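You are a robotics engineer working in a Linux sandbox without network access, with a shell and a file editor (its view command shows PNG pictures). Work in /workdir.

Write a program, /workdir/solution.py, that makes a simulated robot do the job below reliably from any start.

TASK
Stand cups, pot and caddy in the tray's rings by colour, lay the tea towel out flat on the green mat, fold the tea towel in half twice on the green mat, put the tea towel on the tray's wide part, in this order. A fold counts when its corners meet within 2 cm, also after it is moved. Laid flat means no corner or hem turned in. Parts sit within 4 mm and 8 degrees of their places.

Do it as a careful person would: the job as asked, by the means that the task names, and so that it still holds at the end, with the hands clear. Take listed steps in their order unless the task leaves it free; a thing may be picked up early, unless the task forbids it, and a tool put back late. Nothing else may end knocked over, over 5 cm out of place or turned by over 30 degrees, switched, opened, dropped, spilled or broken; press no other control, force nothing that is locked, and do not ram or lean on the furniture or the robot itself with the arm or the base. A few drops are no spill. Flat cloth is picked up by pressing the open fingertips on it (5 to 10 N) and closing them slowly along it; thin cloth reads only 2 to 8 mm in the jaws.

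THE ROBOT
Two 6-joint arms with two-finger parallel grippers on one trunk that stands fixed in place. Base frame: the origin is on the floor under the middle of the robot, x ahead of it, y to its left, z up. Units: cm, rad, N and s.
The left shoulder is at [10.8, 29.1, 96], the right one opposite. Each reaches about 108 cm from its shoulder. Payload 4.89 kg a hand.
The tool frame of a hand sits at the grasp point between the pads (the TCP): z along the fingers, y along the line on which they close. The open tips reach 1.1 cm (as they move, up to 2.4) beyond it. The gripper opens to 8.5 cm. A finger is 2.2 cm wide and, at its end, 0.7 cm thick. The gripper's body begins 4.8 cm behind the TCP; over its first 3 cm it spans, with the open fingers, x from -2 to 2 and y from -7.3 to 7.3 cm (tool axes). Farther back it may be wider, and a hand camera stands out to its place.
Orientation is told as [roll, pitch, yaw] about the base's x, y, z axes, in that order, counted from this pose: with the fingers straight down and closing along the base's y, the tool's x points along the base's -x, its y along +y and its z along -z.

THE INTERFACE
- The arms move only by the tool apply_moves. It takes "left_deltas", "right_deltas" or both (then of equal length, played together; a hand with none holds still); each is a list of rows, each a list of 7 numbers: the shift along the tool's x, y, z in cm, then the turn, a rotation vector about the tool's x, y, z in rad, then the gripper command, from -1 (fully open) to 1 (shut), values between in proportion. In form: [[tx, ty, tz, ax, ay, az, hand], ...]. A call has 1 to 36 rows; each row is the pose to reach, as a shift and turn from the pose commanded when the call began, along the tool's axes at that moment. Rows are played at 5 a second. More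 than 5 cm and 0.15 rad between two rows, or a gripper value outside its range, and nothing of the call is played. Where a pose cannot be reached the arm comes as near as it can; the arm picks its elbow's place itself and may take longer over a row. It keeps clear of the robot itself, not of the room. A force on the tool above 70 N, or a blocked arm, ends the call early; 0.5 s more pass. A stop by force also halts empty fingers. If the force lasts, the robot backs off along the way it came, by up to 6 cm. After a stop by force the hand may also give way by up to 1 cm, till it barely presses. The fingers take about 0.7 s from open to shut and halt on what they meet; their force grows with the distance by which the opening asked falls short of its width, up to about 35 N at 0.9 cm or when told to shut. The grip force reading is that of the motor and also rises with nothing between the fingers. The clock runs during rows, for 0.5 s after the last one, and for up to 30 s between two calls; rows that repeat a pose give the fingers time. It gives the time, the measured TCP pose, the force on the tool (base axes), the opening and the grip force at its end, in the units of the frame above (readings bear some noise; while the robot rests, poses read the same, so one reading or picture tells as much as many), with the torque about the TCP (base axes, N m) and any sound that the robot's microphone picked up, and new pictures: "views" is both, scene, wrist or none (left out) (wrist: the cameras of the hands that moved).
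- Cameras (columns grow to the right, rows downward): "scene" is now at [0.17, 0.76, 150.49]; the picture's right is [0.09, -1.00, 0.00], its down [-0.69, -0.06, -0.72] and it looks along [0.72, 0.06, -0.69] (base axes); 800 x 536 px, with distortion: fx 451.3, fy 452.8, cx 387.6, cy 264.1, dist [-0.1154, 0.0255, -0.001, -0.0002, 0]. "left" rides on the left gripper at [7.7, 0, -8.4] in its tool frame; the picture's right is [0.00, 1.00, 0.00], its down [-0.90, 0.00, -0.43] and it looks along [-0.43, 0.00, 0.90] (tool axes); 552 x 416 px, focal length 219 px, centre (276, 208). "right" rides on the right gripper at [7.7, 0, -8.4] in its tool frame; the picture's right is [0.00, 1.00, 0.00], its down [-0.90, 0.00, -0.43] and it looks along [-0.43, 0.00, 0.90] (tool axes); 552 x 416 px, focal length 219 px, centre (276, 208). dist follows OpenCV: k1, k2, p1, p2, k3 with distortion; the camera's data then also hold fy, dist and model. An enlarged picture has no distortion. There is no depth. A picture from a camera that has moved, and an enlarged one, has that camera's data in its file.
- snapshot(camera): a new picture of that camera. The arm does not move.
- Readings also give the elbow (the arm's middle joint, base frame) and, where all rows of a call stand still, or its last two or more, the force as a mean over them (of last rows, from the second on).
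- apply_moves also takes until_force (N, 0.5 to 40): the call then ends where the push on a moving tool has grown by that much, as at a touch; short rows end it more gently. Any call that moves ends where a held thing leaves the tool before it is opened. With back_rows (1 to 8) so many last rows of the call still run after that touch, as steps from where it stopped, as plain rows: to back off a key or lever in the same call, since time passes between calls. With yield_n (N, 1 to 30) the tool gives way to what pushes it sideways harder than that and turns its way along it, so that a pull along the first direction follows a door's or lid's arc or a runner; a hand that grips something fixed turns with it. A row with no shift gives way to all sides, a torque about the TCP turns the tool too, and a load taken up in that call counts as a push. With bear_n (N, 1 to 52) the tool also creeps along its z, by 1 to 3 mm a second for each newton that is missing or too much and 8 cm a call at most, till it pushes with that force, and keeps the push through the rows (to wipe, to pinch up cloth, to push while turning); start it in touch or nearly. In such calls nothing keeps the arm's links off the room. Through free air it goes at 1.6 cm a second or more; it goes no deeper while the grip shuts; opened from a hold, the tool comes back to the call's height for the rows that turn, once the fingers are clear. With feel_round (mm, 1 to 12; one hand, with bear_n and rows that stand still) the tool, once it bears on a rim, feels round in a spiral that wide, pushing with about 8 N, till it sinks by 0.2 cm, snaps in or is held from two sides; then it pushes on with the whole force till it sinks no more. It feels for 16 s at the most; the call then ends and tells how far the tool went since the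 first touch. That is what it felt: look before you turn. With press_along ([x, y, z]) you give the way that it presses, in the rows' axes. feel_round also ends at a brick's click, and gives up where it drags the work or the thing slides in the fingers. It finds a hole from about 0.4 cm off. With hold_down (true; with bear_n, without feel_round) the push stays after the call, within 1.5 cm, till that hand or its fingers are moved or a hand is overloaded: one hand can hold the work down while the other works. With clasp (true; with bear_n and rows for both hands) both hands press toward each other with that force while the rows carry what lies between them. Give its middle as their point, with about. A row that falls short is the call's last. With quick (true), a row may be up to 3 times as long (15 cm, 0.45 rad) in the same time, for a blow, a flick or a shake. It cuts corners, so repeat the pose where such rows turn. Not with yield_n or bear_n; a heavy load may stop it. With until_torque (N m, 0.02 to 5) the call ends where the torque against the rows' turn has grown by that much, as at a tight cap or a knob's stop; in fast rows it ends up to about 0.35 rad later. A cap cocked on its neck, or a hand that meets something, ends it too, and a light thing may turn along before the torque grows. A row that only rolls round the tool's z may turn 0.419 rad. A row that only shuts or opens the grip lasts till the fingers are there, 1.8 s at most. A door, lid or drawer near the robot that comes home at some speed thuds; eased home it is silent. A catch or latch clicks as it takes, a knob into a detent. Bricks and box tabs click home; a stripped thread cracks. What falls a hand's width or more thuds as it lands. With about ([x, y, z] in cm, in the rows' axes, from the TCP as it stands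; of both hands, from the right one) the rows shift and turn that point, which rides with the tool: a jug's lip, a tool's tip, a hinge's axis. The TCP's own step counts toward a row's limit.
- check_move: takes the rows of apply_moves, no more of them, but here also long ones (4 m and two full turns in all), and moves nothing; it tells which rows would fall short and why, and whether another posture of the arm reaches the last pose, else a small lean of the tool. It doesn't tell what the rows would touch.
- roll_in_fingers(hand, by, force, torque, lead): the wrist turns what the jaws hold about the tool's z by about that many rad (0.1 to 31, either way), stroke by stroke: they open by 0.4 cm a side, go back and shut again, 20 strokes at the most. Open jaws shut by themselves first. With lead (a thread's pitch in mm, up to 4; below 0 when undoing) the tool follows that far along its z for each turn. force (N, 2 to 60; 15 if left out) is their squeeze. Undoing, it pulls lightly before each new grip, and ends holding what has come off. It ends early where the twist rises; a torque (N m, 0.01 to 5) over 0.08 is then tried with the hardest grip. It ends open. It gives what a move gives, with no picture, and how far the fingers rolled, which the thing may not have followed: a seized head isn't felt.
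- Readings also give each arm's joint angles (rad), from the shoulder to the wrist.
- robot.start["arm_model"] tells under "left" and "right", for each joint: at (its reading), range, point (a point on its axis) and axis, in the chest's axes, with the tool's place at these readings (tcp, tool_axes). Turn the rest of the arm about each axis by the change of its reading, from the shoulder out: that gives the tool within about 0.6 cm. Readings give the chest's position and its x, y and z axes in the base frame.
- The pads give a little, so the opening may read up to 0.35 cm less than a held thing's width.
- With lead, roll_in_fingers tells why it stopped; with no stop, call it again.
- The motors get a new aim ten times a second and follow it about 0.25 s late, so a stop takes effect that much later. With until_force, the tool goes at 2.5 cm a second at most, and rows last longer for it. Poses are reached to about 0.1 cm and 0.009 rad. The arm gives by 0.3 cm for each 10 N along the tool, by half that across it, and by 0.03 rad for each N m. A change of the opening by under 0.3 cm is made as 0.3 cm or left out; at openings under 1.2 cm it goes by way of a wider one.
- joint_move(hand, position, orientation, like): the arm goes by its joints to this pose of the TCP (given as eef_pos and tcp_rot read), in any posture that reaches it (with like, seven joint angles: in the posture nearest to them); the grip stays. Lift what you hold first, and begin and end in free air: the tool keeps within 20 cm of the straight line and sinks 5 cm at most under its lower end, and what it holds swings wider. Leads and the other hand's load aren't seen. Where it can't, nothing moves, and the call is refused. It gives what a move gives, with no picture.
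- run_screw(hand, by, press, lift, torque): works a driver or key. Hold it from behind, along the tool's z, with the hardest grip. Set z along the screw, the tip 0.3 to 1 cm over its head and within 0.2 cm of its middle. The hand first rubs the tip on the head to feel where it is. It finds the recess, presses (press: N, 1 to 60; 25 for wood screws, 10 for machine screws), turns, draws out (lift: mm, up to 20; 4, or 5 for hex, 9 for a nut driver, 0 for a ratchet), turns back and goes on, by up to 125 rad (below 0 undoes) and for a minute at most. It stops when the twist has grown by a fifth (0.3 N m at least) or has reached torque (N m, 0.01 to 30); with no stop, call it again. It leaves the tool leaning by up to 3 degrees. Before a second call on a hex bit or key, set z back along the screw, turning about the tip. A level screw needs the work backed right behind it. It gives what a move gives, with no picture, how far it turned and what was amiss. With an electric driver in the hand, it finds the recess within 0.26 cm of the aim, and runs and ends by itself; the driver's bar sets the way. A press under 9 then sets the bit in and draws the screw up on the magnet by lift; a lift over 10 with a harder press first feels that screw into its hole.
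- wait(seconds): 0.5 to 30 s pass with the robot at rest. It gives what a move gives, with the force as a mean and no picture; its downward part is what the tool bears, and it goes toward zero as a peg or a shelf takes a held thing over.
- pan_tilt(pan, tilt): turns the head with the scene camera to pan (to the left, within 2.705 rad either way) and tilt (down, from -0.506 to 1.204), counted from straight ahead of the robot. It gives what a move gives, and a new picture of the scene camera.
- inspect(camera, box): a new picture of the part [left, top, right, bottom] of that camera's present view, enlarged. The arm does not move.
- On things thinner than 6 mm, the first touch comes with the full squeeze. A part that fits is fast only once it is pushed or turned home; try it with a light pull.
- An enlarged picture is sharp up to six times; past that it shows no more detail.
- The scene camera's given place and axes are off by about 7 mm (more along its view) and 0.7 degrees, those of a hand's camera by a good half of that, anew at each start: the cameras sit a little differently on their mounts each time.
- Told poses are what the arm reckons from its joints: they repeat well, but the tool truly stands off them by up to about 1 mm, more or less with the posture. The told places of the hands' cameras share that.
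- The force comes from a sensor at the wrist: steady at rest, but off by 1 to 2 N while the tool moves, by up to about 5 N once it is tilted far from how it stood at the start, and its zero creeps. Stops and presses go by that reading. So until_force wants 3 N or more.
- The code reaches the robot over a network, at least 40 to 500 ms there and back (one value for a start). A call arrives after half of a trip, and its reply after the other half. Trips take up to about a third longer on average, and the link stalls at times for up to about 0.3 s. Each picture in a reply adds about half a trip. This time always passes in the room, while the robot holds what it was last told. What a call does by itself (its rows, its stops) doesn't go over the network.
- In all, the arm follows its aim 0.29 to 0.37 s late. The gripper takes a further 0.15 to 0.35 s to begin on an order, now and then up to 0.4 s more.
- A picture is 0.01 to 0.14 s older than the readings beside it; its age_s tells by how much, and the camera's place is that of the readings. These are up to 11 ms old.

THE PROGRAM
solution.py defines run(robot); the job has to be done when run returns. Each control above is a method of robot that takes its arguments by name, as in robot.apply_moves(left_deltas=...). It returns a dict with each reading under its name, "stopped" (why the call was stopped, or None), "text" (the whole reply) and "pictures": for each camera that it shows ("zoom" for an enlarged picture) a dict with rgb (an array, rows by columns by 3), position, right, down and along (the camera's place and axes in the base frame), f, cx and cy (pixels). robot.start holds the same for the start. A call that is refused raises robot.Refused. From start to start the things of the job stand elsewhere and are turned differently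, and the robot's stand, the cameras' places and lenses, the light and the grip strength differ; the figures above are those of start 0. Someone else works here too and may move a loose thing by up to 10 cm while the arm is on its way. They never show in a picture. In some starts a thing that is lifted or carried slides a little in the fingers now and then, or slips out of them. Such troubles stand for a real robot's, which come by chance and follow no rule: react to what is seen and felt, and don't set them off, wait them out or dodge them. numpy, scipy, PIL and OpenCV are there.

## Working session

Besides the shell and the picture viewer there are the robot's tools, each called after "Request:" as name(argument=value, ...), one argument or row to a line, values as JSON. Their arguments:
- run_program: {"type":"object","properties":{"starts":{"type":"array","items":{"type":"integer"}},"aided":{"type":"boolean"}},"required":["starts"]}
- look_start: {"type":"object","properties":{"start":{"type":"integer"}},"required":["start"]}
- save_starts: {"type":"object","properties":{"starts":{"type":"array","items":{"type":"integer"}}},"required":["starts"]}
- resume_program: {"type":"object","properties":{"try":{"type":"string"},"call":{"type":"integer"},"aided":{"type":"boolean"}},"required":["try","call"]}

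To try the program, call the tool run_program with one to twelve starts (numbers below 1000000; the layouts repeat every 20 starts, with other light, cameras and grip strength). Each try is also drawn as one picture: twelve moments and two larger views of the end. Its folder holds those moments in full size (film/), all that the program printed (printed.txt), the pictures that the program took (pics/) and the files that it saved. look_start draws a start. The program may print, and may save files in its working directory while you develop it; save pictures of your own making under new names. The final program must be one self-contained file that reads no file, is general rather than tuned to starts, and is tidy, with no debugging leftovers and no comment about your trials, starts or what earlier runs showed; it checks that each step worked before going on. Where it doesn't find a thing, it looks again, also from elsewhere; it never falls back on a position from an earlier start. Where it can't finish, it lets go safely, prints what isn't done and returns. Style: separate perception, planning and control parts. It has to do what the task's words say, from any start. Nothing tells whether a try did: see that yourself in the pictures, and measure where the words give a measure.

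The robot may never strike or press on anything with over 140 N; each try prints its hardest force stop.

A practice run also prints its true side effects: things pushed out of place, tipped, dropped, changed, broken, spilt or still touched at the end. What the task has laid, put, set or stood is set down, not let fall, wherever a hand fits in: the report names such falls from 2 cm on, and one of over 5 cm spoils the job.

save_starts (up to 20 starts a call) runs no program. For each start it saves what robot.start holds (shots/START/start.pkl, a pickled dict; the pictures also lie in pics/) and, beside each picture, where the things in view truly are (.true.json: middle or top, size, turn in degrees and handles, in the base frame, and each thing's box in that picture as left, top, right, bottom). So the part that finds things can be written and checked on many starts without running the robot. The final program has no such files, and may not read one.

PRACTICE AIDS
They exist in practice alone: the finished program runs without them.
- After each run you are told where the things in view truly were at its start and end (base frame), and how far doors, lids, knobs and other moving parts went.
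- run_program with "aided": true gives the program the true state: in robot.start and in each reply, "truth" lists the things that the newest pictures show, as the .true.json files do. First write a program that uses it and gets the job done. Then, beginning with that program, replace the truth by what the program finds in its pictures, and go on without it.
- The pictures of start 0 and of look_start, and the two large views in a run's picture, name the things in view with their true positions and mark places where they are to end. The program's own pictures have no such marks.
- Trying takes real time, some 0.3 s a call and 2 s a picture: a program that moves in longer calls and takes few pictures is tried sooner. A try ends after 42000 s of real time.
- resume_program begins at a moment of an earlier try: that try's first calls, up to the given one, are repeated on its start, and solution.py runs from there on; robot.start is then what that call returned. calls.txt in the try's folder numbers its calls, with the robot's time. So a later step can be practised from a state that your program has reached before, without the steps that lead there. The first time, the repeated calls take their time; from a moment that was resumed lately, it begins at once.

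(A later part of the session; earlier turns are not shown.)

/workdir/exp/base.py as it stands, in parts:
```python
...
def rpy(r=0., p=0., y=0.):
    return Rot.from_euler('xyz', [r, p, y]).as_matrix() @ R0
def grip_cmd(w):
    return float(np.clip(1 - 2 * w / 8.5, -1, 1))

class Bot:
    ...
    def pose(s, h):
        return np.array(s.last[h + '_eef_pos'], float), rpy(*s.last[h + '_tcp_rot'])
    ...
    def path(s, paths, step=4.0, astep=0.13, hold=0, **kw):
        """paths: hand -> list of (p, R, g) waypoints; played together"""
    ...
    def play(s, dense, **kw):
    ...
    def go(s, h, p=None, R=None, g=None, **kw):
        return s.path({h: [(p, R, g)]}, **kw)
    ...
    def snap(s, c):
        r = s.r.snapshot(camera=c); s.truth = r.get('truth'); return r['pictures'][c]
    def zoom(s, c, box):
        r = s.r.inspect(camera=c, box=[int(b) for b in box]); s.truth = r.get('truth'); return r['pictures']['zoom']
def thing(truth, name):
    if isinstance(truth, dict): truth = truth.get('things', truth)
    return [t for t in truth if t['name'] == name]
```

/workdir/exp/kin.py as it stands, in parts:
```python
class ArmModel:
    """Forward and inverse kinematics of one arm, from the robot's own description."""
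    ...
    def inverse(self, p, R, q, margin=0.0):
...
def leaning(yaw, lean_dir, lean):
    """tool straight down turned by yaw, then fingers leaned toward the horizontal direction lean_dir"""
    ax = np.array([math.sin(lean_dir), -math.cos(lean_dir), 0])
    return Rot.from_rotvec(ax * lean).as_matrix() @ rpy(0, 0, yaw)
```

Request:
run_program(
  starts=[0,1,2,3,4,5,6,7],
  aided=true,
)

```text
start 0: the program ran to its end; ended at 22 s after 9 calls; force stops 0; side effects: tea towel is still touched; picture: runs/003_start0/film.png
truly, at the start (base frame, cm): tea tray middle [95.0, 37.6, 73.0], turned -90.0 degrees; small tea cup middle [75.8, 15.7, 74.6], turned 102.0 degrees; small tea cup middle [94.4, 15.8, 74.6], turned -115.0 degrees; sugar pot middle [66.0, 18.6, 74.8], turned -113.0 degrees; tea caddy middle [85.2, 15.7, 74.8], turned 167.0 degrees; tea towel middle [72.8, 36.7, 73.8], its own corners [[71.5, 49.4, 72.2], [67.0, 41.7, 72.1], [78.2, 22.4, 72.1], [68.9, 30.4, 74.0]], 19% lying open; green mat top [89.0, -15.2, 72.0], turned -90.0 degrees; tray's wide part top [95.0, 33.8, 72.6], turned -90.0 degrees
truly, at the end (base frame, cm): tea tray middle [95.0, 37.6, 73.0], turned -90.0 degrees; small tea cup middle [75.8, 15.7, 74.6], turned 102.0 degrees; small tea cup middle [94.4, 15.8, 74.6], turned -115.0 degrees; sugar pot middle [66.0, 18.6, 74.8], turned -113.0 degrees; tea caddy middle [85.2, 15.7, 74.8], turned 167.0 degrees; tea towel middle [58.9, -0.7, 98.3], its own corners [[59.6, 0.2, 123.0], [61.5, 4.3, 97.7], [59.8, 0.6, 74.2], [61.9, 6.1, 83.2]], 7% lying open; green mat top [89.0, -15.2, 72.0], turned -90.0 degrees; tray's wide part top [95.0, 33.8, 72.6], turned -90.0 degrees; folded yellow t-shirt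 middle [73.8, -61.4, 75.1], turned 1.0 degrees; folded yellow t-shirt middle [73.5, -61.6, 73.0], turned -1.0 degrees
above        real      8 t   2.5 stop None l [71.62, 48.47, 75.53] F[0.6, -0.6, 0.2] w3.96 g0.1
touch        real     21 t   4.1 stop stopped in row 3 (left hand): the force on the tool changed by as much as was asked; the commanded pose now lies on the row's line, as far along as the tool got l [71.62, 48.45, 74.71] F[-0.7, -0.4, 3.0] w4.0 g0.2
closed       real    101 t  13.8 stop None l [71.6, 48.42, 74.6] F[-0.1, -0.1, 5.1] w0.2 g34.8
[]
lifted       real    155 t  19.4 stop None l [62.05, 0.18, 124.94] F[0.0, 0.0, -0.4] w0.2 g34.6
[[59.6, 0.2, 123.0], [61.5, 3.8, 97.7], [59.4, -0.5, 74.1], [61.9, 5.3, 83.1]]
[[59.6, 0.2, 123.0], [61.3, 5.0, 97.9], [60.3, 2.1, 74.2], [61.5, 7.4, 83.4]]
seen         real    181 t  19.4 stop None l [62.05, 0.18, 124.94] F[0.0, 0.0, -0.4] w0.2 g34.6

start 1: the program ran to its end; ended at 16 s after 9 calls; force stops 0; side effects: tea towel is still touched; picture: runs/003_start1/film.png
truly, at the start (base frame, cm): tea tray middle [89.1, 35.4, 73.0], turned -1.0 degrees; small tea cup middle [64.2, 16.4, 74.6], turned -98.0 degrees; small tea cup middle [93.2, 15.1, 74.6], turned 136.0 degrees; sugar pot middle [53.0, 20.7, 74.8], turned 40.0 degrees; tea caddy middle [80.2, 15.9, 74.8], turned 12.0 degrees; tea towel middle [62.6, 38.7, 73.8], its own corners [[67.2, 50.2, 72.1], [59.4, 44.7, 72.1], [65.4, 24.5, 72.1], [63.4, 33.5, 75.0]], 22% lying open; green mat top [79.0, -15.2, 72.0], turned -90.0 degrees; tray's wide part top [92.9, 35.3, 72.6], turned -1.0 degrees
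truly, at the end (base frame, cm): tea tray middle [89.1, 35.4, 73.0], turned -1.0 degrees; small tea cup middle [64.2, 16.4, 74.6], turned -98.0 degrees; small tea cup middle [93.2, 15.1, 74.6], turned 136.0 degrees; sugar pot middle [53.0, 20.7, 74.8], turned 40.0 degrees; tea caddy middle [80.2, 15.9, 74.8], turned 12.0 degrees; tea towel middle [59.6, -1.3, 100.0], its own corners [[62.8, 1.2, 120.7], [62.5, 2.6, 97.3], [56.6, -0.6, 75.8], [64.9, 1.0, 86.2]], 8% lying open; green mat top [79.0, -15.2, 72.0], turned -90.0 degrees; tray's wide part top [92.9, 35.3, 72.6], turned -1.0 degrees; folded yellow t-shirt middle [63.8, -61.4, 75.1], turned 1.0 degrees; folded yellow t-shirt middle [63.5, -61.6, 73.0], turned -1.0 degrees
above        real      7 t   2.3 stop None l [66.83, 49.29, 75.47] F[-0.5, 0.2, 0.3] w4.03 g0.1
touch        real     20 t   3.7 stop stopped in row 2 (left hand): the force on the tool changed by as much as was asked; the commanded pose now lies on the row's line, as far along as the tool got l [66.89, 49.3, 74.65] F[-0.2, 0.3, 1.9] w4.03 g0.1
closed       real     61 t   8.2 stop None l [66.92, 49.28, 74.76] F[-0.3, -0.3, 5.1] w0.19 g36.3
[]
lifted       real    111 t  13.9 stop None l [61.83, 0.3, 125.0] F[-0.4, -0.3, 0.1] w0.19 g35.9
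[[62.8, 1.2, 120.7], [62.2, 4.4, 97.6], [56.7, 3.9, 76.0], [64.3, 4.1, 86.3]]
[[62.8, 1.2, 120.7], [62.4, 3.4, 97.4], [56.6, 2.0, 75.9], [64.5, 2.5, 86.2]]
seen         real    127 t  13.9 stop None l [61.83, 0.3, 125.0] F[-0.4, -0.3, 0.1] w0.19 g35.9

start 2: the program ran to its end; ended at 20 s after 9 calls; force stops 0; side effects: tea towel is still touched; picture: runs/003_start2/film.png
truly, at the start (base frame, cm): tea tray middle [94.6, 36.7, 73.0], turned -1.0 degrees; small tea cup middle [65.4, 13.2, 74.6], turned 105.0 degrees; small tea cup middle [90.3, 16.1, 74.6], turned -85.0 degrees; sugar pot middle [59.0, 22.5, 74.8], turned 96.0 degrees; tea caddy middle [74.7, 17.9, 74.8], turned -87.0 degrees; tea towel middle [71.5, 35.4, 74.0], its own corners [[70.4, 47.9, 72.1], [65.5, 40.0, 72.1], [78.4, 23.5, 72.1], [79.6, 26.5, 72.1]], 21% lying open; green mat top [84.0, -15.2, 72.0], turned -90.0 degrees; tray's wide part top [98.3, 36.6, 72.6], turned -1.0 degrees
truly, at the end (base frame, cm): tea tray middle [94.6, 36.7, 73.0], turned -1.0 degrees; small tea cup middle [65.4, 13.2, 74.6], turned 105.0 degrees; small tea cup middle [90.3, 16.1, 74.6], turned -85.0 degrees; sugar pot middle [59.0, 22.5, 74.8], turned 96.0 degrees; tea caddy middle [74.7, 17.9, 74.8], turned -87.0 degrees; tea towel middle [60.6, -0.5, 100.3], its own corners [[63.8, 1.5, 120.0], [56.9, -2.7, 96.0], [64.4, -2.2, 76.9], [52.4, 5.5, 88.4]], 9% lying open; green mat top [84.0, -15.2, 72.0], turned -90.0 degrees; tray's wide part top [98.3, 36.6, 72.6], turned -1.0 degrees; folded yellow t-shirt middle [68.8, -61.4, 75.1], turned 1.0 degrees; folded yellow t-shirt middle [68.5, -61.6, 73.0], turned -1.0 degrees
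above        real      9 t   2.7 stop None l [70.49, 46.93, 75.47] F[0.2, -0.2, 0.8] w4.0 g0.0
touch        real     25 t   4.5 stop stopped in row 2 (left hand): the force on the tool changed by as much as was asked; the commanded pose now lies on the row's line, as far along as the tool got l [70.49, 46.92, 74.68] F[0.3, -0.2, 2.4] w4.0 g0.4
closed       real     79 t   9.9 stop None l [70.48, 46.92, 74.77] F[0.9, 0.2, 5.1] w0.15 g27.5
[]
lifted       real    128 t  15.7 stop None l [62.14, -0.15, 124.67] F[0.6, 0.5, 0.1] w0.15 g26.8
[[63.8, 1.5, 120.0], [56.9, -2.4, 96.0], [64.1, -1.1, 76.9], [52.7, 6.3, 88.4]]
[[63.8, 1.4, 120.0], [56.4, -3.1, 96.1], [63.8, -3.8, 76.9], [51.5, 3.9, 88.4]]
seen         real    155 t  15.7 stop None l [62.14, -0.15, 124.67] F[0.6, 0.5, 0.1] w0.15 g26.8

start 3: the program ran to its end; ended at 16 s after 9 calls; force stops 0; side effects: none; picture: runs/003_start3/film.png
truly, at the start (base frame, cm): tea tray middle [90.5, 37.1, 73.0], turned 92.0 degrees; small tea cup middle [60.5, 14.2, 74.6], turned -172.0 degrees; small tea cup middle [93.8, 12.9, 74.6], turned 128.0 degrees; sugar pot middle [55.6, 24.3, 74.8], turned 93.0 degrees; tea caddy middle [71.9, 14.7, 74.8], turned -165.0 degrees; tea towel middle [59.7, 38.3, 74.0], its own corners [[57.7, 50.1, 72.1], [54.4, 41.3, 72.1], [66.4, 24.8, 72.3], [54.9, 34.2, 73.0]], 19% lying open; green mat top [79.0, -15.2, 72.0], turned -90.0 degrees; tray's wide part top [90.3, 40.8, 72.6], turned 92.0 degrees
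truly, at the end (base frame, cm): tea tray middle [90.5, 37.1, 73.0], turned 92.0 degrees; small tea cup middle [60.5, 14.2, 74.6], turned -172.0 degrees; small tea cup middle [93.8, 12.9, 74.6], turned 128.0 degrees; sugar pot middle [55.6, 24.3, 74.8], turned 93.0 degrees; tea caddy middle [71.9, 14.7, 74.8], turned -165.0 degrees; tea towel middle [59.7, 39.0, 73.6], its own corners [[53.9, 54.5, 72.0], [54.2, 42.1, 72.1], [66.4, 24.9, 72.3], [55.0, 34.3, 72.5]], 21% lying open; green mat top [79.0, -15.2, 72.0], turned -90.0 degrees; tray's wide part top [90.3, 40.8, 72.6], turned 92.0 degrees; folded yellow t-shirt middle [63.8, -61.4, 75.1], turned 1.0 degrees; folded yellow t-shirt middle [63.5, -61.6, 73.0], turned -1.0 degrees
above        real      9 t   2.6 stop None l [57.88, 49.16, 75.48] F[0.0, -0.1, 1.1] w4.0 g0.0
touch        real     22 t   4.0 stop stopped in row 2 (left hand): the force on the tool changed by as much as was asked; the commanded pose now lies on the row's line, as far along as the tool got l [57.92, 49.12, 74.81] F[-0.8, 0.5, 2.7] w4.04 g0.5
closed       real     58 t   8.7 stop None l [57.92, 49.07, 74.75] F[0.4, -0.9, 5.3] w0.0 g16.6
[]
lifted       real     79 t  14.4 stop None l [62.19, -0.05, 124.61] F[0.1, 0.5, 0.2] w0.0 g16.9
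[[53.9, 54.5, 72.0], [54.2, 42.1, 72.1], [66.4, 24.9, 72.3], [55.0, 34.3, 72.5]]
[[53.9, 54.5, 72.0], [54.2, 42.1, 72.1], [66.4, 24.9, 72.3], [55.0, 34.3, 72.5]]
seen         real     87 t  14.4 stop None l [62.19, -0.05, 124.61] F[0.1, 0.5, 0.2] w0.0 g16.9

start 4: the program ran to its end; ended at 18 s after 9 calls; force stops 0; side effects: tea towel is still touched; picture: runs/003_start4/film.png
truly, at the start (base frame, cm): tea tray middle [97.4, 35.9, 73.0], turned 99.0 degrees; small tea cup middle [72.5, 15.6, 74.6], turned -98.0 degrees; small tea cup middle [93.8, 13.4, 74.6], turned -34.0 degrees; sugar pot middle [64.0, 17.7, 74.8], turned -11.0 degrees; tea caddy middle [82.2, 13.4, 74.8], turned -108.0 degrees; tea towel middle [71.1, 36.2, 73.9], its own corners [[69.7, 48.0, 72.1], [64.6, 40.0, 72.1], [78.0, 22.4, 72.1], [80.3, 28.3, 72.1]], 22% lying open; green mat top [89.0, -15.2, 72.0], turned -90.0 degrees; tray's wide part top [96.8, 39.6, 72.6], turned 99.0 degrees
truly, at the end (base frame, cm): tea tray middle [97.4, 35.9, 73.0], turned 99.0 degrees; small tea cup middle [72.5, 15.6, 74.6], turned -98.0 degrees; small tea cup middle [93.8, 13.4, 74.6], turned -34.0 degrees; sugar pot middle [64.0, 17.7, 74.8], turned -11.0 degrees; tea caddy middle [82.2, 13.4, 74.8], turned -108.0 degrees; tea towel middle [59.8, -0.7, 100.3], its own corners [[62.6, 1.0, 119.5], [61.2, 3.9, 96.3], [64.5, 0.6, 76.5], [61.9, 3.0, 87.3]], 9% lying open; green mat top [89.0, -15.2, 72.0], turned -90.0 degrees; tray's wide part top [96.8, 39.6, 72.6], turned 99.0 degrees; folded yellow t-shirt middle [73.8, -61.4, 75.1], turned 1.0 degrees; folded yellow t-shirt middle [73.5, -61.6, 73.0], turned -1.0 degrees
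above        real     14 t   2.6 stop None l [69.82, 46.98, 75.49] F[-0.5, 0.4, 0.6] w4.03 g0.0
touch        real     33 t   4.2 stop stopped in row 2 (left hand): the force on the tool changed by as much as was asked; the commanded pose now lies on the row's line, as far along as the tool got l [69.83, 47.05, 74.79] F[0.7, -0.1, 2.0] w4.09 g0.7
closed       real     77 t   8.7 stop None l [69.86, 46.98, 74.87] F[1.0, -0.4, 6.7] w0.92 g19.0
[]
lifted       real    133 t  14.6 stop None l [61.74, -0.23, 124.42] F[-0.2, 0.4, -0.4] w0.23 g5.3
[[62.6, 1.1, 119.5], [61.3, 3.9, 96.3], [64.1, 0.8, 76.4], [62.1, 2.8, 87.3]]
[[62.6, 1.1, 119.4], [61.6, 4.1, 96.4], [64.9, 1.1, 76.5], [62.5, 3.2, 87.4]]
seen         real    159 t  14.6 stop None l [61.74, -0.23, 124.42] F[-0.2, 0.4, -0.4] w0.23 g5.3

start 5: the program ran to its end; ended at 20 s after 9 calls; force stops 0; side effects: tea towel is still touched; picture: runs/003_start5/film.png
truly, at the start (base frame, cm): tea tray middle [93.1, 31.4, 73.0], turned 7.0 degrees; small tea cup middle [68.8, 10.7, 74.6], turned -85.0 degrees; small tea cup middle [93.3, 9.1, 74.6], turned 125.0 degrees; sugar pot middle [60.5, 11.1, 74.8], turned -106.0 degrees; tea caddy middle [81.0, 10.6, 74.8], turned -25.0 degrees; tea towel middle [65.9, 31.1, 74.0], its own corners [[63.3, 43.2, 72.3], [59.9, 34.6, 72.1], [74.6, 19.4, 72.1], [74.7, 24.1, 72.1]], 20% lying open; green mat top [84.0, -20.2, 72.0], turned -90.0 degrees; tray's wide part top [96.8, 31.8, 72.6], turned 7.0 degrees; teapot lid middle [92.9, 70.3, 86.9], turned 110.0 degrees; microfibre cloth middle [65.1, 77.9, 74.3], its own corners [[47.4, 93.7, 74.3], [49.5, 61.4, 74.3], [81.8, 62.8, 74.4], [79.7, 95.0, 74.3]], 100% lying open; teapot middle [93.0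, 70.0, 79.9], turned 110.0 degrees
truly, at the end (base frame, cm): tea tray middle [93.1, 31.4, 73.0], turned 7.0 degrees; small tea cup middle [68.8, 10.7, 74.6], turned -85.0 degrees; small tea cup middle [93.3, 9.1, 74.6], turned 125.0 degrees; sugar pot middle [60.5, 11.1, 74.8], turned -106.0 degrees; tea caddy middle [81.0, 10.6, 74.8], turned -25.0 degrees; tea towel middle [60.8, -1.8, 97.7], its own corners [[63.1, 0.2, 120.7], [58.8, 4.2, 96.1], [56.3, -5.0, 73.4], [61.4, 4.9, 83.6]], 9% lying open; green mat top [84.0, -20.2, 72.0], turned -90.0 degrees; tray's wide part top [96.8, 31.8, 72.6], turned 7.0 degrees; folded yellow t-shirt middle [68.8, -66.4, 75.1], turned 1.0 degrees; folded yellow t-shirt middle [68.5, -66.6, 73.0], turned -1.0 degrees
above        real     13 t   2.0 stop None l [63.54, 42.21, 75.52] F[0.2, 0.4, 0.6] w4.04 g0.0
touch        real     33 t   3.4 stop stopped in row 3 (left hand): the force on the tool changed by as much as was asked; the commanded pose now lies on the row's line, as far along as the tool got l [63.51, 42.19, 74.72] F[-0.4, 0.4, 3.3] w4.04 g0.2
closed       real    145 t  12.8 stop None l [63.55, 42.27, 74.84] F[0.5, -0.2, 5.3] w0.64 g3.3
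[]
lifted       real    224 t  18.2 stop None l [62.15, -0.17, 124.67] F[0.0, 0.6, -0.9] w0.24 g30.6
[[63.1, 0.3, 120.8], [59.3, 7.0, 96.6], [55.1, 2.6, 73.4], [60.7, 8.8, 84.4]]
[[63.1, 0.2, 120.7], [58.9, 5.5, 96.3], [56.1, -1.2, 73.2], [62.0, 6.6, 83.8]]
seen         real    258 t  18.2 stop None l [62.15, -0.17, 124.67] F[0.0, 0.6, -0.9] w0.24 g30.6

start 6: the program ran to its end; ended at 15 s after 9 calls; force stops 0; side effects: tea towel is still touched; picture: runs/003_start6/film.png
truly, at the start (base frame, cm): tea tray middle [92.4, 31.1, 73.0], turned 1.0 degrees; small tea cup middle [70.0, 8.7, 74.6], turned -1.0 degrees; small tea cup middle [93.9, 9.4, 74.6], turned 107.0 degrees; sugar pot middle [60.5, 14.8, 74.8], turned -98.0 degrees; tea caddy middle [82.8, 8.3, 74.8], turned 103.0 degrees; tea towel middle [63.6, 31.8, 74.1], its own corners [[62.6, 43.2, 72.1], [58.3, 35.9, 72.1], [71.6, 18.7, 72.1], [59.8, 24.8, 74.5]], 20% lying open; green mat top [84.0, -20.2, 72.0], turned -90.0 degrees; tray's wide part top [96.1, 31.2, 72.6], turned 1.0 degrees; teapot lid middle [92.9, 70.3, 86.9], turned 110.0 degrees; microfibre cloth middle [65.1, 77.9, 74.3], its own corners [[47.4, 93.7, 74.3], [49.5, 61.4, 74.3], [81.8, 62.8, 74.4], [79.7, 95.0, 74.3]], 100% lying open; teapot middle [93.0, 70.0, 79.9], turned 110.0 degrees
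truly, at the end (base frame, cm): tea tray middle [92.4, 31.1, 73.0], turned 1.0 degrees; small tea cup middle [70.0, 8.7, 74.6], turned -1.0 degrees; small tea cup middle [93.9, 9.4, 74.6], turned 107.0 degrees; sugar pot middle [60.5, 14.8, 74.8], turned -98.0 degrees; tea caddy middle [82.8, 8.3, 74.8], turned 103.0 degrees; tea towel middle [60.7, -0.2, 101.8], its own corners [[61.6, -0.4, 122.0], [57.5, 1.2, 98.5], [62.2, -0.3, 77.7], [68.0, 4.9, 89.0]], 8% lying open; green mat top [84.0, -20.2, 72.0], turned -90.0 degrees; tray's wide part top [96.1, 31.2, 72.6], turned 1.0 degrees; folded yellow t-shirt middle [68.8, -66.4, 75.1], turned 1.0 degrees; folded yellow t-shirt middle [68.5, -66.6, 73.0], turned -1.0 degrees
above        real      8 t   2.4 stop None l [62.67, 42.21, 75.52] F[0.0, 0.1, 0.6] w4.03 g0.0
touch        real     22 t   3.8 stop stopped in row 3 (left hand): the force on the tool changed by as much as was asked; the commanded pose now lies on the row's line, as far along as the tool got l [62.75, 42.23, 74.45] F[0.6, 0.4, 1.3] w4.03 g0.7
closed       real     68 t   7.8 stop None l [62.73, 42.21, 74.62] F[-1.3, 0.1, 8.0] w0.83 g19.4
[]
lifted       real    116 t  12.9 stop None l [61.98, -0.2, 124.53] F[0.1, 0.4, -0.9] w0.83 g18.7
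[[61.6, -0.4, 122.0], [57.9, -0.1, 98.5], [59.5, -3.3, 77.6], [67.3, 4.0, 88.8]]
[[61.6, -0.4, 122.0], [57.6, -0.4, 98.5], [60.1, -3.7, 77.7], [66.9, 3.8, 88.7]]
seen         real    133 t  12.9 stop None l [61.98, -0.2, 124.53] F[0.1, 0.4, -0.9] w0.83 g18.7

start 7: the program ran to its end; ended at 14 s after 9 calls; force stops 0; side effects: none; picture: runs/003_start7/film.png
truly, at the start (base frame, cm): tea tray middle [95.1, 30.9, 73.0], turned 3.0 degrees; small tea cup middle [71.5, 10.8, 74.6], turned -109.0 degrees; small tea cup middle [87.7, 10.7, 74.6], turned -105.0 degrees; sugar pot middle [62.3, 9.0, 74.8], turned -134.0 degrees; tea caddy middle [80.0, 8.0, 74.8], turned -83.0 degrees; tea towel middle [69.0, 34.4, 74.1], its own corners [[70.3, 47.2, 72.1], [64.3, 40.7, 72.1], [72.5, 20.5, 72.1], [73.5, 25.8, 72.1]], 21% lying open; green mat top [84.0, -20.2, 72.0], turned -90.0 degrees; tray's wide part top [98.8, 31.1, 72.6], turned 3.0 degrees; teapot lid middle [92.9, 70.3, 86.9], turned 110.0 degrees; teapot middle [93.0, 70.0, 79.9], turned 110.0 degrees; microfibre cloth middle [65.1, 77.9, 74.3], its own corners [[47.4, 93.7, 74.3], [49.5, 61.4, 74.3], [81.8, 62.8, 74.4], [79.7, 95.0, 74.3]], 100% lying open
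truly, at the end (base frame, cm): tea tray middle [95.1, 30.9, 73.0], turned 3.0 degrees; small tea cup middle [71.5, 10.8, 74.6], turned -109.0 degrees; small tea cup middle [87.7, 10.7, 74.6], turned -105.0 degrees; sugar pot middle [62.3, 9.0, 74.8], turned -134.0 degrees; tea caddy middle [80.0, 8.0, 74.8], turned -83.0 degrees; tea towel middle [69.3, 34.5, 73.9], its own corners [[70.4, 49.0, 72.1], [64.6, 41.4, 72.1], [72.5, 20.5, 72.1], [73.7, 25.6, 72.1]], 22% lying open; green mat top [84.0, -20.2, 72.0], turned -90.0 degrees; tray's wide part top [98.8, 31.1, 72.6], turned 3.0 degrees; folded yellow t-shirt middle [68.8, -66.4, 75.1], turned 1.0 degrees; folded yellow t-shirt middle [68.5, -66.6, 73.0], turned -1.0 degrees
above        real     11 t   1.9 stop None l [70.23, 46.22, 75.49] F[0.0, 0.0, 0.1] w4.04 g0.1
touch        real     24 t   3.3 stop stopped in row 2 (left hand): the force on the tool changed by as much as was asked; the commanded pose now lies on the row's line, as far along as the tool got l [70.26, 46.22, 74.81] F[0.7, 0.7, 2.6] w4.04 g0.1
closed       real     58 t   7.0 stop None l [70.24, 46.2, 74.74] F[-0.4, -0.8, 6.7] w0.0 g0.5
[]
lifted       real     80 t  12.3 stop None l [62.14, -0.28, 124.44] F[0.7, -0.1, -1.0] w0.0 g0.1
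[[70.4, 49.0, 72.1], [64.6, 41.4, 72.1], [72.5, 20.5, 72.1], [73.7, 25.6, 72.1]]
[[70.4, 49.0, 72.1], [64.6, 41.4, 72.1], [72.5, 20.5, 72.1], [73.7, 25.6, 72.1]]
seen         real     90 t  12.3 stop None l [62.14, -0.28, 124.44] F[0.7, -0.1, -1.0] w0.0 g0.1
```

```bash
cd /workdir; ls runs; for r in runs/*_start[01]; do cat $r/printed.txt | cut -c1-250 | tail -12; done; ls runs/*_start7/pics
```

```text
002_start0
003_start0
003_start1
003_start2
003_start3
003_start4
003_start5
003_start6
003_start7
right_joint angles: [-0.173, 0.082, 0.0, 1.754, 1.834, 1.571, -0.173]
right_elbow: [9.49, -41.89, 138.39]
left joints allow a turn about the tool's z of: [2.793, -3.142]
chest position: [0.01, 0.0, 96.0]
chest axes: [[1.0, 0.0, 0.0], [0.0, 1.0, 0.0], [0.0, 0.0, 1.0]]
head pan, tilt: [0.087, 0.766]
 t 18.1 stop None l [72.15, 35.92, 75.19] [-0.005, -0.005, -0.009] F[-1.2, -2.7, 16.5] w0.85 g28.7 r [58.83, -37.65, 103.94] [0.0, 0.0, -0.002] F[0.4, 0.6, 0.5] w8.52 g0.0
 t 21.5 stop None l [71.93, 35.89, 119.27] [-0.002, 0.0, -0.007] F[-0.3, 0.2, -0.5] w0.81 g27.5 r [58.86, -37.62, 103.93] [0.0, 0.0, -0.002] F[0.4, 0.2, 0.4] w8.52 g0.1
178.15088200569153
 t 24.2 stop None l [76.57, 9.55, 119.53] [0.002, -0.007, -0.007] F[0.2, -0.2, -0.3] w0.81 g27.4 r [58.87, -37.66, 103.92] [0.0, 0.0, -0.002] F[0.0, 0.0, 0.1] w8.52 g0.1
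230.0025806427002
[{'name': 'tea tray', 'centre': [95.0, 37.6, 73.0], 'size': [28.4, 28.4, 2.0], 'yaw': -90.0, 'tilt': 0, 'foot_top_z': [72.0, 74.0]}, {'name': 'small tea cup', 'centre': [75.8, 15.7, 74.6], 'size': [5.6, 5.5, 5.2], 'yaw': 102.0, 'tilt': 0, 'foot_top_z
above        real      8 t   2.5 stop None l [71.62, 48.47, 75.53] F[0.6, -0.6, 0.2] w3.96 g0.1
touch        real     21 t   4.1 stop stopped in row 3 (left hand): the force on the tool changed by as much as was asked; the commanded pose now lies on the row's line, as far along as the tool got l [71.62, 48.45, 74.71] F[-0.7, -0.4, 3.0] w4.0 g0.
closed       real    101 t  13.8 stop None l [71.6, 48.42, 74.6] F[-0.1, -0.1, 5.1] w0.2 g34.8
[]
lifted       real    155 t  19.4 stop None l [62.05, 0.18, 124.94] F[0.0, 0.0, -0.4] w0.2 g34.6
[[59.6, 0.2, 123.0], [61.5, 3.8, 97.7], [59.4, -0.5, 74.1], [61.9, 5.3, 83.1]]
[[59.6, 0.2, 123.0], [61.3, 5.0, 97.9], [60.3, 2.1, 74.2], [61.5, 7.4, 83.4]]
seen         real    181 t  19.4 stop None l [62.05, 0.18, 124.94] F[0.0, 0.0, -0.4] w0.2 g34.6
above        real      7 t   2.3 stop None l [66.83, 49.29, 75.47] F[-0.5, 0.2, 0.3] w4.03 g0.1
touch        real     20 t   3.7 stop stopped in row 2 (left hand): the force on the tool changed by as much as was asked; the commanded pose now lies on the row's line, as far along as the tool got l [66.89, 49.3, 74.65] F[-0.2, 0.3, 1.9] w4.03 g0.1
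closed       real     61 t   8.2 stop None l [66.92, 49.28, 74.76] F[-0.3, -0.3, 5.1] w0.19 g36.3
[]
lifted       real    111 t  13.9 stop None l [61.83, 0.3, 125.0] F[-0.4, -0.3, 0.1] w0.19 g35.9
[[62.8, 1.2, 120.7], [62.2, 4.4, 97.6], [56.7, 3.9, 76.0], [64.3, 4.1, 86.3]]
[[62.8, 1.2, 120.7], [62.4, 3.4, 97.4], [56.6, 2.0, 75.9], [64.5, 2.5, 86.2]]
seen         real    127 t  13.9 stop None l [61.83, 0.3, 125.0] F[-0.4, -0.3, 0.1] w0.19 g35.9
000_left.json
000_left.png
000_right.json
000_right.png
000_scene.json
000_scene.png
007_scene.json
007_scene.png
008_scene.json
008_scene.png
009_zoom.json
009_zoom.png
010_left.json
010_left.png
011_right.json
011_right.png
```

```bash
cd /workdir; python3 - <<'EOF'
from PIL import Image
W=Image.new('RGB',(1560,560))
for k,s in enumerate([0,1,2,4,5,6]):
    im=Image.open(f'runs/003_start{s}/pics/009_zoom.png'); print(im.size)
    W.paste(im.crop((im.width//2-130,0,im.width//2+130,560)),(k*260,0))
W.save('tmp/m.png')
EOF
```

```text
(800, 538)
(800, 538)
(800, 538)
(800, 538)
(800, 538)
(800, 538)
```

View /workdir/tmp/m.png

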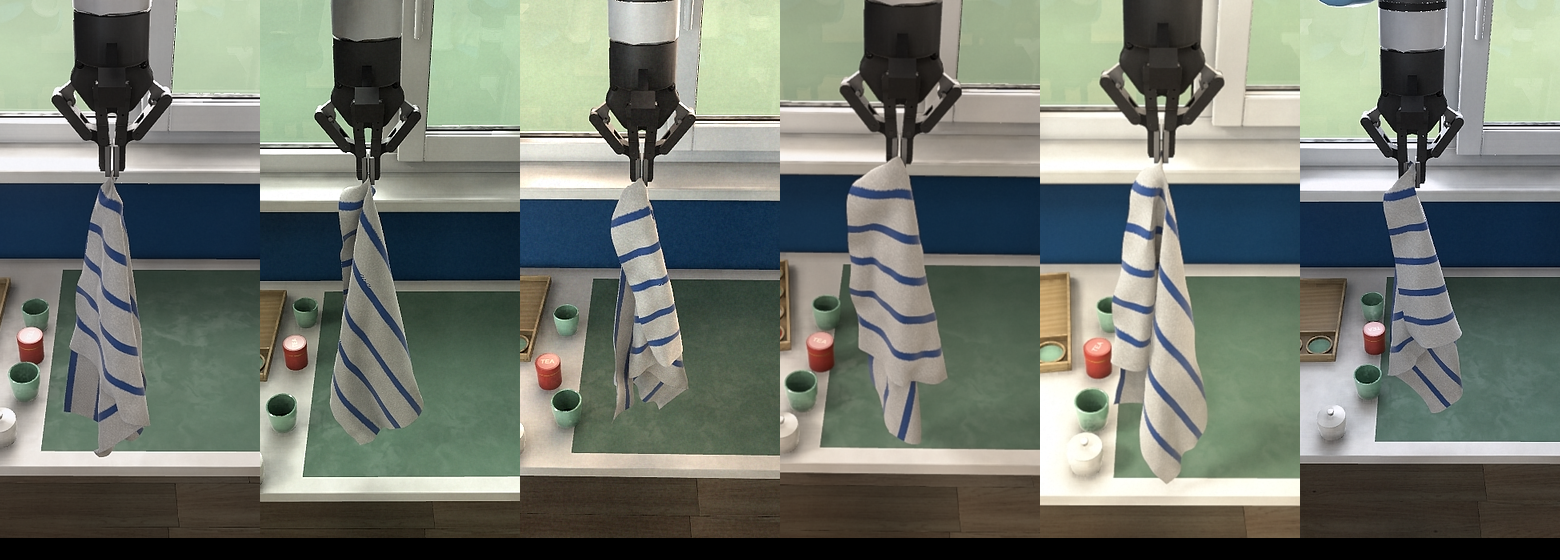

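```bash
cd /workdir; cat > exp/cl.py <<'EOF'
T0 = time.time(); LOG = open('log.txt', 'a')
def P(*a): print(*a, file=LOG, flush=True)
def corners(b):
    return np.array(thing(b.truth, 'tea towel')[0]['own_corners'])
def log(b, tag, hs=('left', 'right')):
    l = b.last
    extra = [x[:150] for x in l['text'].split('\n') if 'reach' in x or 'short' in x]
    P(f"{tag:9s} real {time.time()-T0:5.0f} t {l['time']:5.1f} {(l['stopped'] or '')[:60]}", *[f"{h[0]} {l[h+'_eef_pos']} Fz{l[h+'_ft_force']} w{l[h+'_width']} g{l[h+'_gripper_force']}" for h in hs], *extra)
BASE = {'left': np.array([6., 42]), 'right': np.array([6., -42])}
def setup(robot):
    b = Bot(robot); b.truth = robot.start.get('truth')
    st = robot.start
    am = st.get('arm_model') or pickle.load(open('/workdir/shots/0/start.pkl', 'rb'))['arm_model']
    b.model = {h: ArmModel(am[h], np.array(st['chest position']), st['chest axes']) for h in BASE}
    return b
def ok(b, h, p, R):
    m = b.model[h]
    return m.inverse(np.array(p, float), R, np.array(b.last[h + '_joint angles'])[m.used], 0.2) is not None
def free_R(b, h, p, yaw):
    az = math.atan2(p[1] - BASE[h][1], p[0] - BASE[h][0])
    for l in np.arange(0, 1.4, 0.08):
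        R = leaning(yaw, az, l)
        if ok(b, h, p, R): return R
    P('unreachable', h, p); return leaning(yaw, az, 0.6)
def level_R(b, h, p, yaw):
    az = math.atan2(p[1] - BASE[h][1], p[0] - BASE[h][0])
    d = yaw if math.cos(yaw - az) > 0 else yaw + math.pi
    for l in np.arange(0, 0.9, 0.05):
        R = leaning(yaw, d, l)
        if ok(b, h, p, R) and ok(b, h, np.array(p) + [0, 0, 5], R): return R
    P('unreachable level', h, p); return leaning(yaw, d, 0.3)
def yaw_for(h, d):
    """yaw with the jaws closing along d; camera kept on the outer/near side"""
    y = math.atan2(d[1], d[0]) - math.pi / 2
    mid = -0.7 if h == 'left' else 0.7
    return (y - mid + math.pi / 2) % math.pi - math.pi / 2 + mid
def tip_pose(b, h, xy, yaw, z=72.0):
    R = level_R(b, h, [xy[0], xy[1], z + 2.4], yaw)
    return np.array([xy[0], xy[1], z + 1.1 * abs(R[2, 0])]) - 2.3 * R[:, 2], R
def pinch(b, spec, w=4.0, depth=0.0, rows=6):
    """spec: hand -> (xy, yaw)"""
    tg = {h: tip_pose(b, h, *spec[h]) for h in spec}; g0 = grip_cmd(w)
    b.path({h: [(p + [0, 0, 7], R, g0)] for h, (p, R) in tg.items()}, step=4.9, astep=0.145); log(b, 'above', spec)
    b.play({h: [(p + [0, 0, dz], R, g0) for dz in (4, 2, 1, 0.4, -depth, -depth)] for h, (p, R) in tg.items()}); log(b, 'press', spec)
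    b.last = b.r.apply_moves(**{h + '_deltas': [[0, 0, -0.2 * (g - g0) / (1 - g0), 0, 0, 0, g] for g in [*np.linspace(g0, 1, rows + 1)[1:], 1, 1, 1]] for h in spec})
    for h in spec: b.g[h] = 1
    log(b, 'closed', spec)
def carry(b, spec, step=4.0, hold=0):
    """spec: hand -> list of (xyz of tip, yaw)"""
    paths = {}
    for h in spec:
        paths[h] = []
        for p, yaw in spec[h]:
            R = free_R(b, h, np.array(p) + [0, 0, 2.3], yaw)
            paths[h].append((np.array(p, float) - 2.3 * R[:, 2], R, None))
    b.path(paths, step=step, hold=hold); log(b, 'carried', spec)
def tip(b, h):
    p, R = b.pose(h); return p + 2.3 * R[:, 2]
def release(b, hs, w=4.0, away=None):
    g = grip_cmd(w); d = {}
    for h in hs:
        p, R = b.pose(h); a = np.zeros(3) if away is None else np.array(away[h], float)
        d[h] = [(p, R, g)] * 4 + [(p + a * k / 3 + [0, 0, dz], R, g) for k, dz in ((1, 0.7), (2, 2), (3, 4), (3, 8), (3, 12))]
    b.play(d); log(b, 'released', hs)
def look(b, mat, tag='', zoom=True):
    b.path({'right': [([mat[0] - 14, mat[1] - 2, 108], rpy(0, 0.1, 0), -1)], 'left': [([55, 40, 100], rpy(), None)]}, step=4.9, astep=0.145)
    p = b.snap('right'); pics = [p]
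    if zoom: pics.append(b.zoom('right', [116, 20, 436, 261]))
    t = thing(b.truth, 'tea towel')[0]
    P('LOOK', tag, t['own_corners'], t['lies_open'], 'top', t['top_z'])
    return pics
def unit(v):
    v = np.array(v, float); return v / np.linalg.norm(v)
EOF
cat > exp/e3.py <<'EOF'
def run(robot):
    b = setup(robot)
    mat = np.array(thing(b.truth, 'green mat')[0]['top']); near = mat[0] - 26; left = mat[1] + 27
    c = corners(b); ctr = np.array(thing(b.truth, 'tea towel')[0]['centre'])
    d = unit(ctr[:2] - c[0, :2])
    b.go('right', [50, -55, 100], rpy(), step=4.9)
    pinch(b, {'left': (c[0, :2] + 2.5 * d, yaw_for('left', d))}, w=5, depth=-0.1)
    p = tip(b, 'left')
    carry(b, {'left': [([p[0], p[1], 100], 0), ([near + 10, 30, 127], 0), ([near + 14, left, 125], 0), ([near + 14, left - 6, 114], 0), ([near + 12, left - 38, 80], 0), ([near + 10, left - 50, 73], 0)]}, step=4.8)
    release(b, ['left'])
    look(b, mat, 'one'); c = corners(b); ctr = np.array(thing(b.truth, 'tea towel')[0]['centre'])
    dl, dr = unit(ctr[:2] - c[2, :2]), unit(ctr[:2] - c[0, :2])
    pinch(b, {'left': (c[2, :2] + 2.0 * dl, yaw_for('left', dl)), 'right': (c[0, :2] + 2.0 * dr, yaw_for('right', dr))})
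    yc = mat[1] + 2; L = 21.5
    pl, pr = tip(b, 'left'), tip(b, 'right')
    pts = [(near + 8, 100), (near + 2, 98), (near + 4, 92), (near + 20, 77), (near + 28, 73)]
    carry(b, {'left': [(pl + [0, 0, 10], 0)] + [([x, yc + L, z], 0) for x, z in pts], 'right': [(pr + [0, 0, 10], 0)] + [([x, yc - L, z], 0) for x, z in pts]})
    release(b, ['left', 'right'])
    look(b, mat, 'diag'); c = corners(b)
    # long edge 0-3: corner 3 in the left hand, corner 0 in the right
    e = unit(c[3, :2] - c[0, :2]); n = np.array([-e[1], e[0]])
    if n @ (c[2, :2] - c[0, :2]) < 0: n = -n
    pinch(b, {'left': (c[3, :2] - 2.0 * e + 1.5 * n, yaw_for('left', n)), 'right': (c[0, :2] + 2.0 * e + 1.5 * n, yaw_for('right', n))})
    yl, yr = yaw_for('left', n), yaw_for('right', n); turn = math.pi / 2 - math.atan2(e[1], e[0])
    pl, pr = tip(b, 'left'), tip(b, 'right'); L = 18
    pts = [(near + 8, 104), (near + 1, 102), (near + 3, 96), (near + 22, 77), (near + 29, 73)]
    carry(b, {'left': [(pl + [0, 0, 10], yl)] + [([x, yc + L, z], yl + turn) for x, z in pts], 'right': [(pr + [0, 0, 10], yr)] + [([x, yc - L, z], yr + turn) for x, z in pts]})
    b.zoom('scene', [300, 150, 640, 378])
    release(b, ['left', 'right'])
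    look(b, mat, 'flat')
EOF
cat exp/base.py exp/kin.py exp/cl.py exp/e3.py > solution.py
```

```text
(no output)
```

Request:
run_program(
  starts=[0,1,2,5],
  aided=true,
)

```text
start 0: the program ran to its end; ended at 78 s after 26 calls; force stops 0; side effects: none; picture: runs/004_start0/film.png
truly, at the start (base frame, cm): tea tray middle [95.0, 37.6, 73.0], turned -90.0 degrees; small tea cup middle [75.8, 15.7, 74.6], turned 102.0 degrees; small tea cup middle [94.4, 15.8, 74.6], turned -115.0 degrees; sugar pot middle [66.0, 18.6, 74.8], turned -113.0 degrees; tea caddy middle [85.2, 15.7, 74.8], turned 167.0 degrees; tea towel middle [72.8, 36.7, 73.8], its own corners [[71.5, 49.4, 72.2], [67.0, 41.7, 72.1], [78.2, 22.4, 72.1], [68.9, 30.4, 74.0]], 19% lying open; green mat top [89.0, -15.2, 72.0], turned -90.0 degrees; tray's wide part top [95.0, 33.8, 72.6], turned -90.0 degrees
truly, at the end (base frame, cm): tea tray middle [95.0, 37.6, 73.0], turned -90.0 degrees; small tea cup middle [75.8, 15.7, 74.6], turned 102.0 degrees; small tea cup middle [94.4, 15.8, 74.6], turned -115.0 degrees; sugar pot middle [66.0, 18.6, 74.8], turned -113.0 degrees; tea caddy middle [85.2, 15.7, 74.8], turned 167.0 degrees; tea towel middle [72.9, -32.1, 74.4], its own corners [[74.9, -29.7, 72.1], [73.5, -41.3, 72.3], [72.5, -28.4, 72.1], [69.9, -25.0, 72.1]], 18% lying open; green mat top [89.0, -15.2, 72.0], turned -90.0 degrees; tray's wide part top [95.0, 33.8, 72.6], turned -90.0 degrees

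start 1: the program crashed; ended at 56 s after 19 calls; force stops 0; side effects: none; picture: runs/004_start1/film.png
truly, at the start (base frame, cm): tea tray middle [89.1, 35.4, 73.0], turned -1.0 degrees; small tea cup middle [64.2, 16.4, 74.6], turned -98.0 degrees; small tea cup middle [93.2, 15.1, 74.6], turned 136.0 degrees; sugar pot middle [53.0, 20.7, 74.8], turned 40.0 degrees; tea caddy middle [80.2, 15.9, 74.8], turned 12.0 degrees; tea towel middle [62.6, 38.7, 73.8], its own corners [[67.2, 50.2, 72.1], [59.4, 44.7, 72.1], [65.4, 24.5, 72.1], [63.4, 33.5, 75.0]], 22% lying open; green mat top [79.0, -15.2, 72.0], turned -90.0 degrees; tray's wide part top [92.9, 35.3, 72.6], turned -1.0 degrees
truly, at the end (base frame, cm): tea tray middle [89.1, 35.4, 73.0], turned -1.0 degrees; small tea cup middle [64.2, 16.4, 74.6], turned -98.0 degrees; small tea cup middle [93.2, 15.1, 74.6], turned 136.0 degrees; sugar pot middle [53.0, 20.7, 74.8], turned 40.0 degrees; tea caddy middle [80.2, 15.9, 74.8], turned 12.0 degrees; tea towel middle [56.3, -33.0, 74.7], its own corners [[59.8, -38.9, 72.1], [51.4, -28.4, 72.4], [49.5, -29.0, 66.2], [56.1, -41.0, 72.1]], 14% lying open; green mat top [79.0, -15.2, 72.0], turned -90.0 degrees; tray's wide part top [92.9, 35.3, 72.6], turned -1.0 degrees; folded yellow t-shirt middle [63.8, -61.4, 75.1], turned 1.0 degrees; folded yellow t-shirt middle [63.5, -61.6, 73.0], turned -1.0 degrees; shirt basket middle [86.7, -61.7, 74.7], turned -90.0 degrees; yellow t-shirt middle [87.2, -62.8, 75.8], its own corners (two of the hem, then the upper outer ends) [[85.0, -65.8, 72.5], [86.0, -60.0, 72.5], [84.0, -53.4, 72.5], [91.6, -67.8, 72.5]], the middle of its top edge [87.7, -59.3, 78.4], 17% lying open
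Traceback (most recent call last):
  File "solution.py", line 194, in run
    pinch(b, {'left': (c[3, :2] - 2.0 * e + 1.5 * n, yaw_for('left', n)), 'right': (c[0, :2] + 2.0 * e + 1.5 * n, yaw_for('right', n))})
    ~~~~~^^^^^^^^^^^^^^^^^^^^^^^^^^^^^^^^^^^^^^^^^^^^^^^^^^^^^^^^^^^^^^^^^^^^^^^^^^^^^^^^^^^^^^^^^^^^^^^^^^^^^^^^^^^^^^^^^^^^^^^^^^^^^^^
  File "solution.py", line 142, in pinch
    b.play({h: [(p + [0, 0, dz], R, g0) for dz in (4, 2, 1, 0.4, -depth, -depth)] for h, (p, R) in tg.items()}); log(b, 'press', spec)
    ~~~~~~^^^^^^^^^^^^^^^^^^^^^^^^^^^^^^^^^^^^^^^^^^^^^^^^^^^^^^^^^^^^^^^^^^^^^^^^^^^^^^^^^^^^^^^^^^^^^^^^^^^^^
  File "solution.py", line 47, in play
    s.last = s.r.apply_moves(**a, **kw)
             ~~~~~~~~~~~~~~~^^^^^^^^^^^
Refused: row 1 steps farther than a row can; nothing moved

start 2: the program ran to its end; ended at 91 s after 26 calls; force stops 0; side effects: none; picture: runs/004_start2/film.png
truly, at the start (base frame, cm): tea tray middle [94.6, 36.7, 73.0], turned -1.0 degrees; small tea cup middle [65.4, 13.2, 74.6], turned 105.0 degrees; small tea cup middle [90.3, 16.1, 74.6], turned -85.0 degrees; sugar pot middle [59.0, 22.5, 74.8], turned 96.0 degrees; tea caddy middle [74.7, 17.9, 74.8], turned -87.0 degrees; tea towel middle [71.5, 35.4, 74.0], its own corners [[70.4, 47.9, 72.1], [65.5, 40.0, 72.1], [78.4, 23.5, 72.1], [79.6, 26.5, 72.1]], 21% lying open; green mat top [84.0, -15.2, 72.0], turned -90.0 degrees; tray's wide part top [98.3, 36.6, 72.6], turned -1.0 degrees
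truly, at the end (base frame, cm): tea tray middle [94.6, 36.7, 73.0], turned -1.0 degrees; small tea cup middle [65.4, 13.2, 74.6], turned 105.0 degrees; small tea cup middle [90.3, 16.1, 74.6], turned -85.0 degrees; sugar pot middle [59.0, 22.5, 74.8], turned 96.0 degrees; tea caddy middle [74.7, 17.9, 74.8], turned -87.0 degrees; tea towel middle [60.7, 3.9, 74.6], its own corners [[58.2, 2.0, 72.2], [54.4, -2.7, 69.8], [56.2, 7.9, 72.1], [72.0, 8.7, 73.0]], 20% lying open; green mat top [84.0, -15.2, 72.0], turned -90.0 degrees; tray's wide part top [98.3, 36.6, 72.6], turned -1.0 degrees

start 5: the program ran to its end; ended at 81 s after 26 calls; force stops 0; side effects: none; picture: runs/004_start5/film.png
truly, at the start (base frame, cm): tea tray middle [93.1, 31.4, 73.0], turned 7.0 degrees; small tea cup middle [68.8, 10.7, 74.6], turned -85.0 degrees; small tea cup middle [93.3, 9.1, 74.6], turned 125.0 degrees; sugar pot middle [60.5, 11.1, 74.8], turned -106.0 degrees; tea caddy middle [81.0, 10.6, 74.8], turned -25.0 degrees; tea towel middle [65.9, 31.1, 74.0], its own corners [[63.3, 43.2, 72.3], [59.9, 34.6, 72.1], [74.6, 19.4, 72.1], [74.7, 24.1, 72.1]], 20% lying open; green mat top [84.0, -20.2, 72.0], turned -90.0 degrees; tray's wide part top [96.8, 31.8, 72.6], turned 7.0 degrees; teapot lid middle [92.9, 70.3, 86.9], turned 110.0 degrees; microfibre cloth middle [65.1, 77.9, 74.3], its own corners [[47.4, 93.7, 74.3], [49.5, 61.4, 74.3], [81.8, 62.8, 74.4], [79.7, 95.0, 74.3]], 100% lying open; teapot middle [93.0, 70.0, 79.9], turned 110.0 degrees
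truly, at the end (base frame, cm): tea tray middle [93.1, 31.4, 73.0], turned 7.0 degrees; small tea cup middle [68.8, 10.7, 74.6], turned -85.0 degrees; small tea cup middle [93.3, 9.1, 74.6], turned 125.0 degrees; sugar pot middle [60.5, 11.1, 74.8], turned -106.0 degrees; tea caddy middle [81.0, 10.6, 74.8], turned -25.0 degrees; tea towel middle [72.2, -31.1, 72.9], its own corners [[85.8, -41.3, 72.4], [66.8, -32.6, 72.7], [82.5, -20.7, 73.7], [58.1, -17.6, 72.2]], 39% lying open; green mat top [84.0, -20.2, 72.0], turned -90.0 degrees; tray's wide part top [96.8, 31.8, 72.6], turned 7.0 degrees
```

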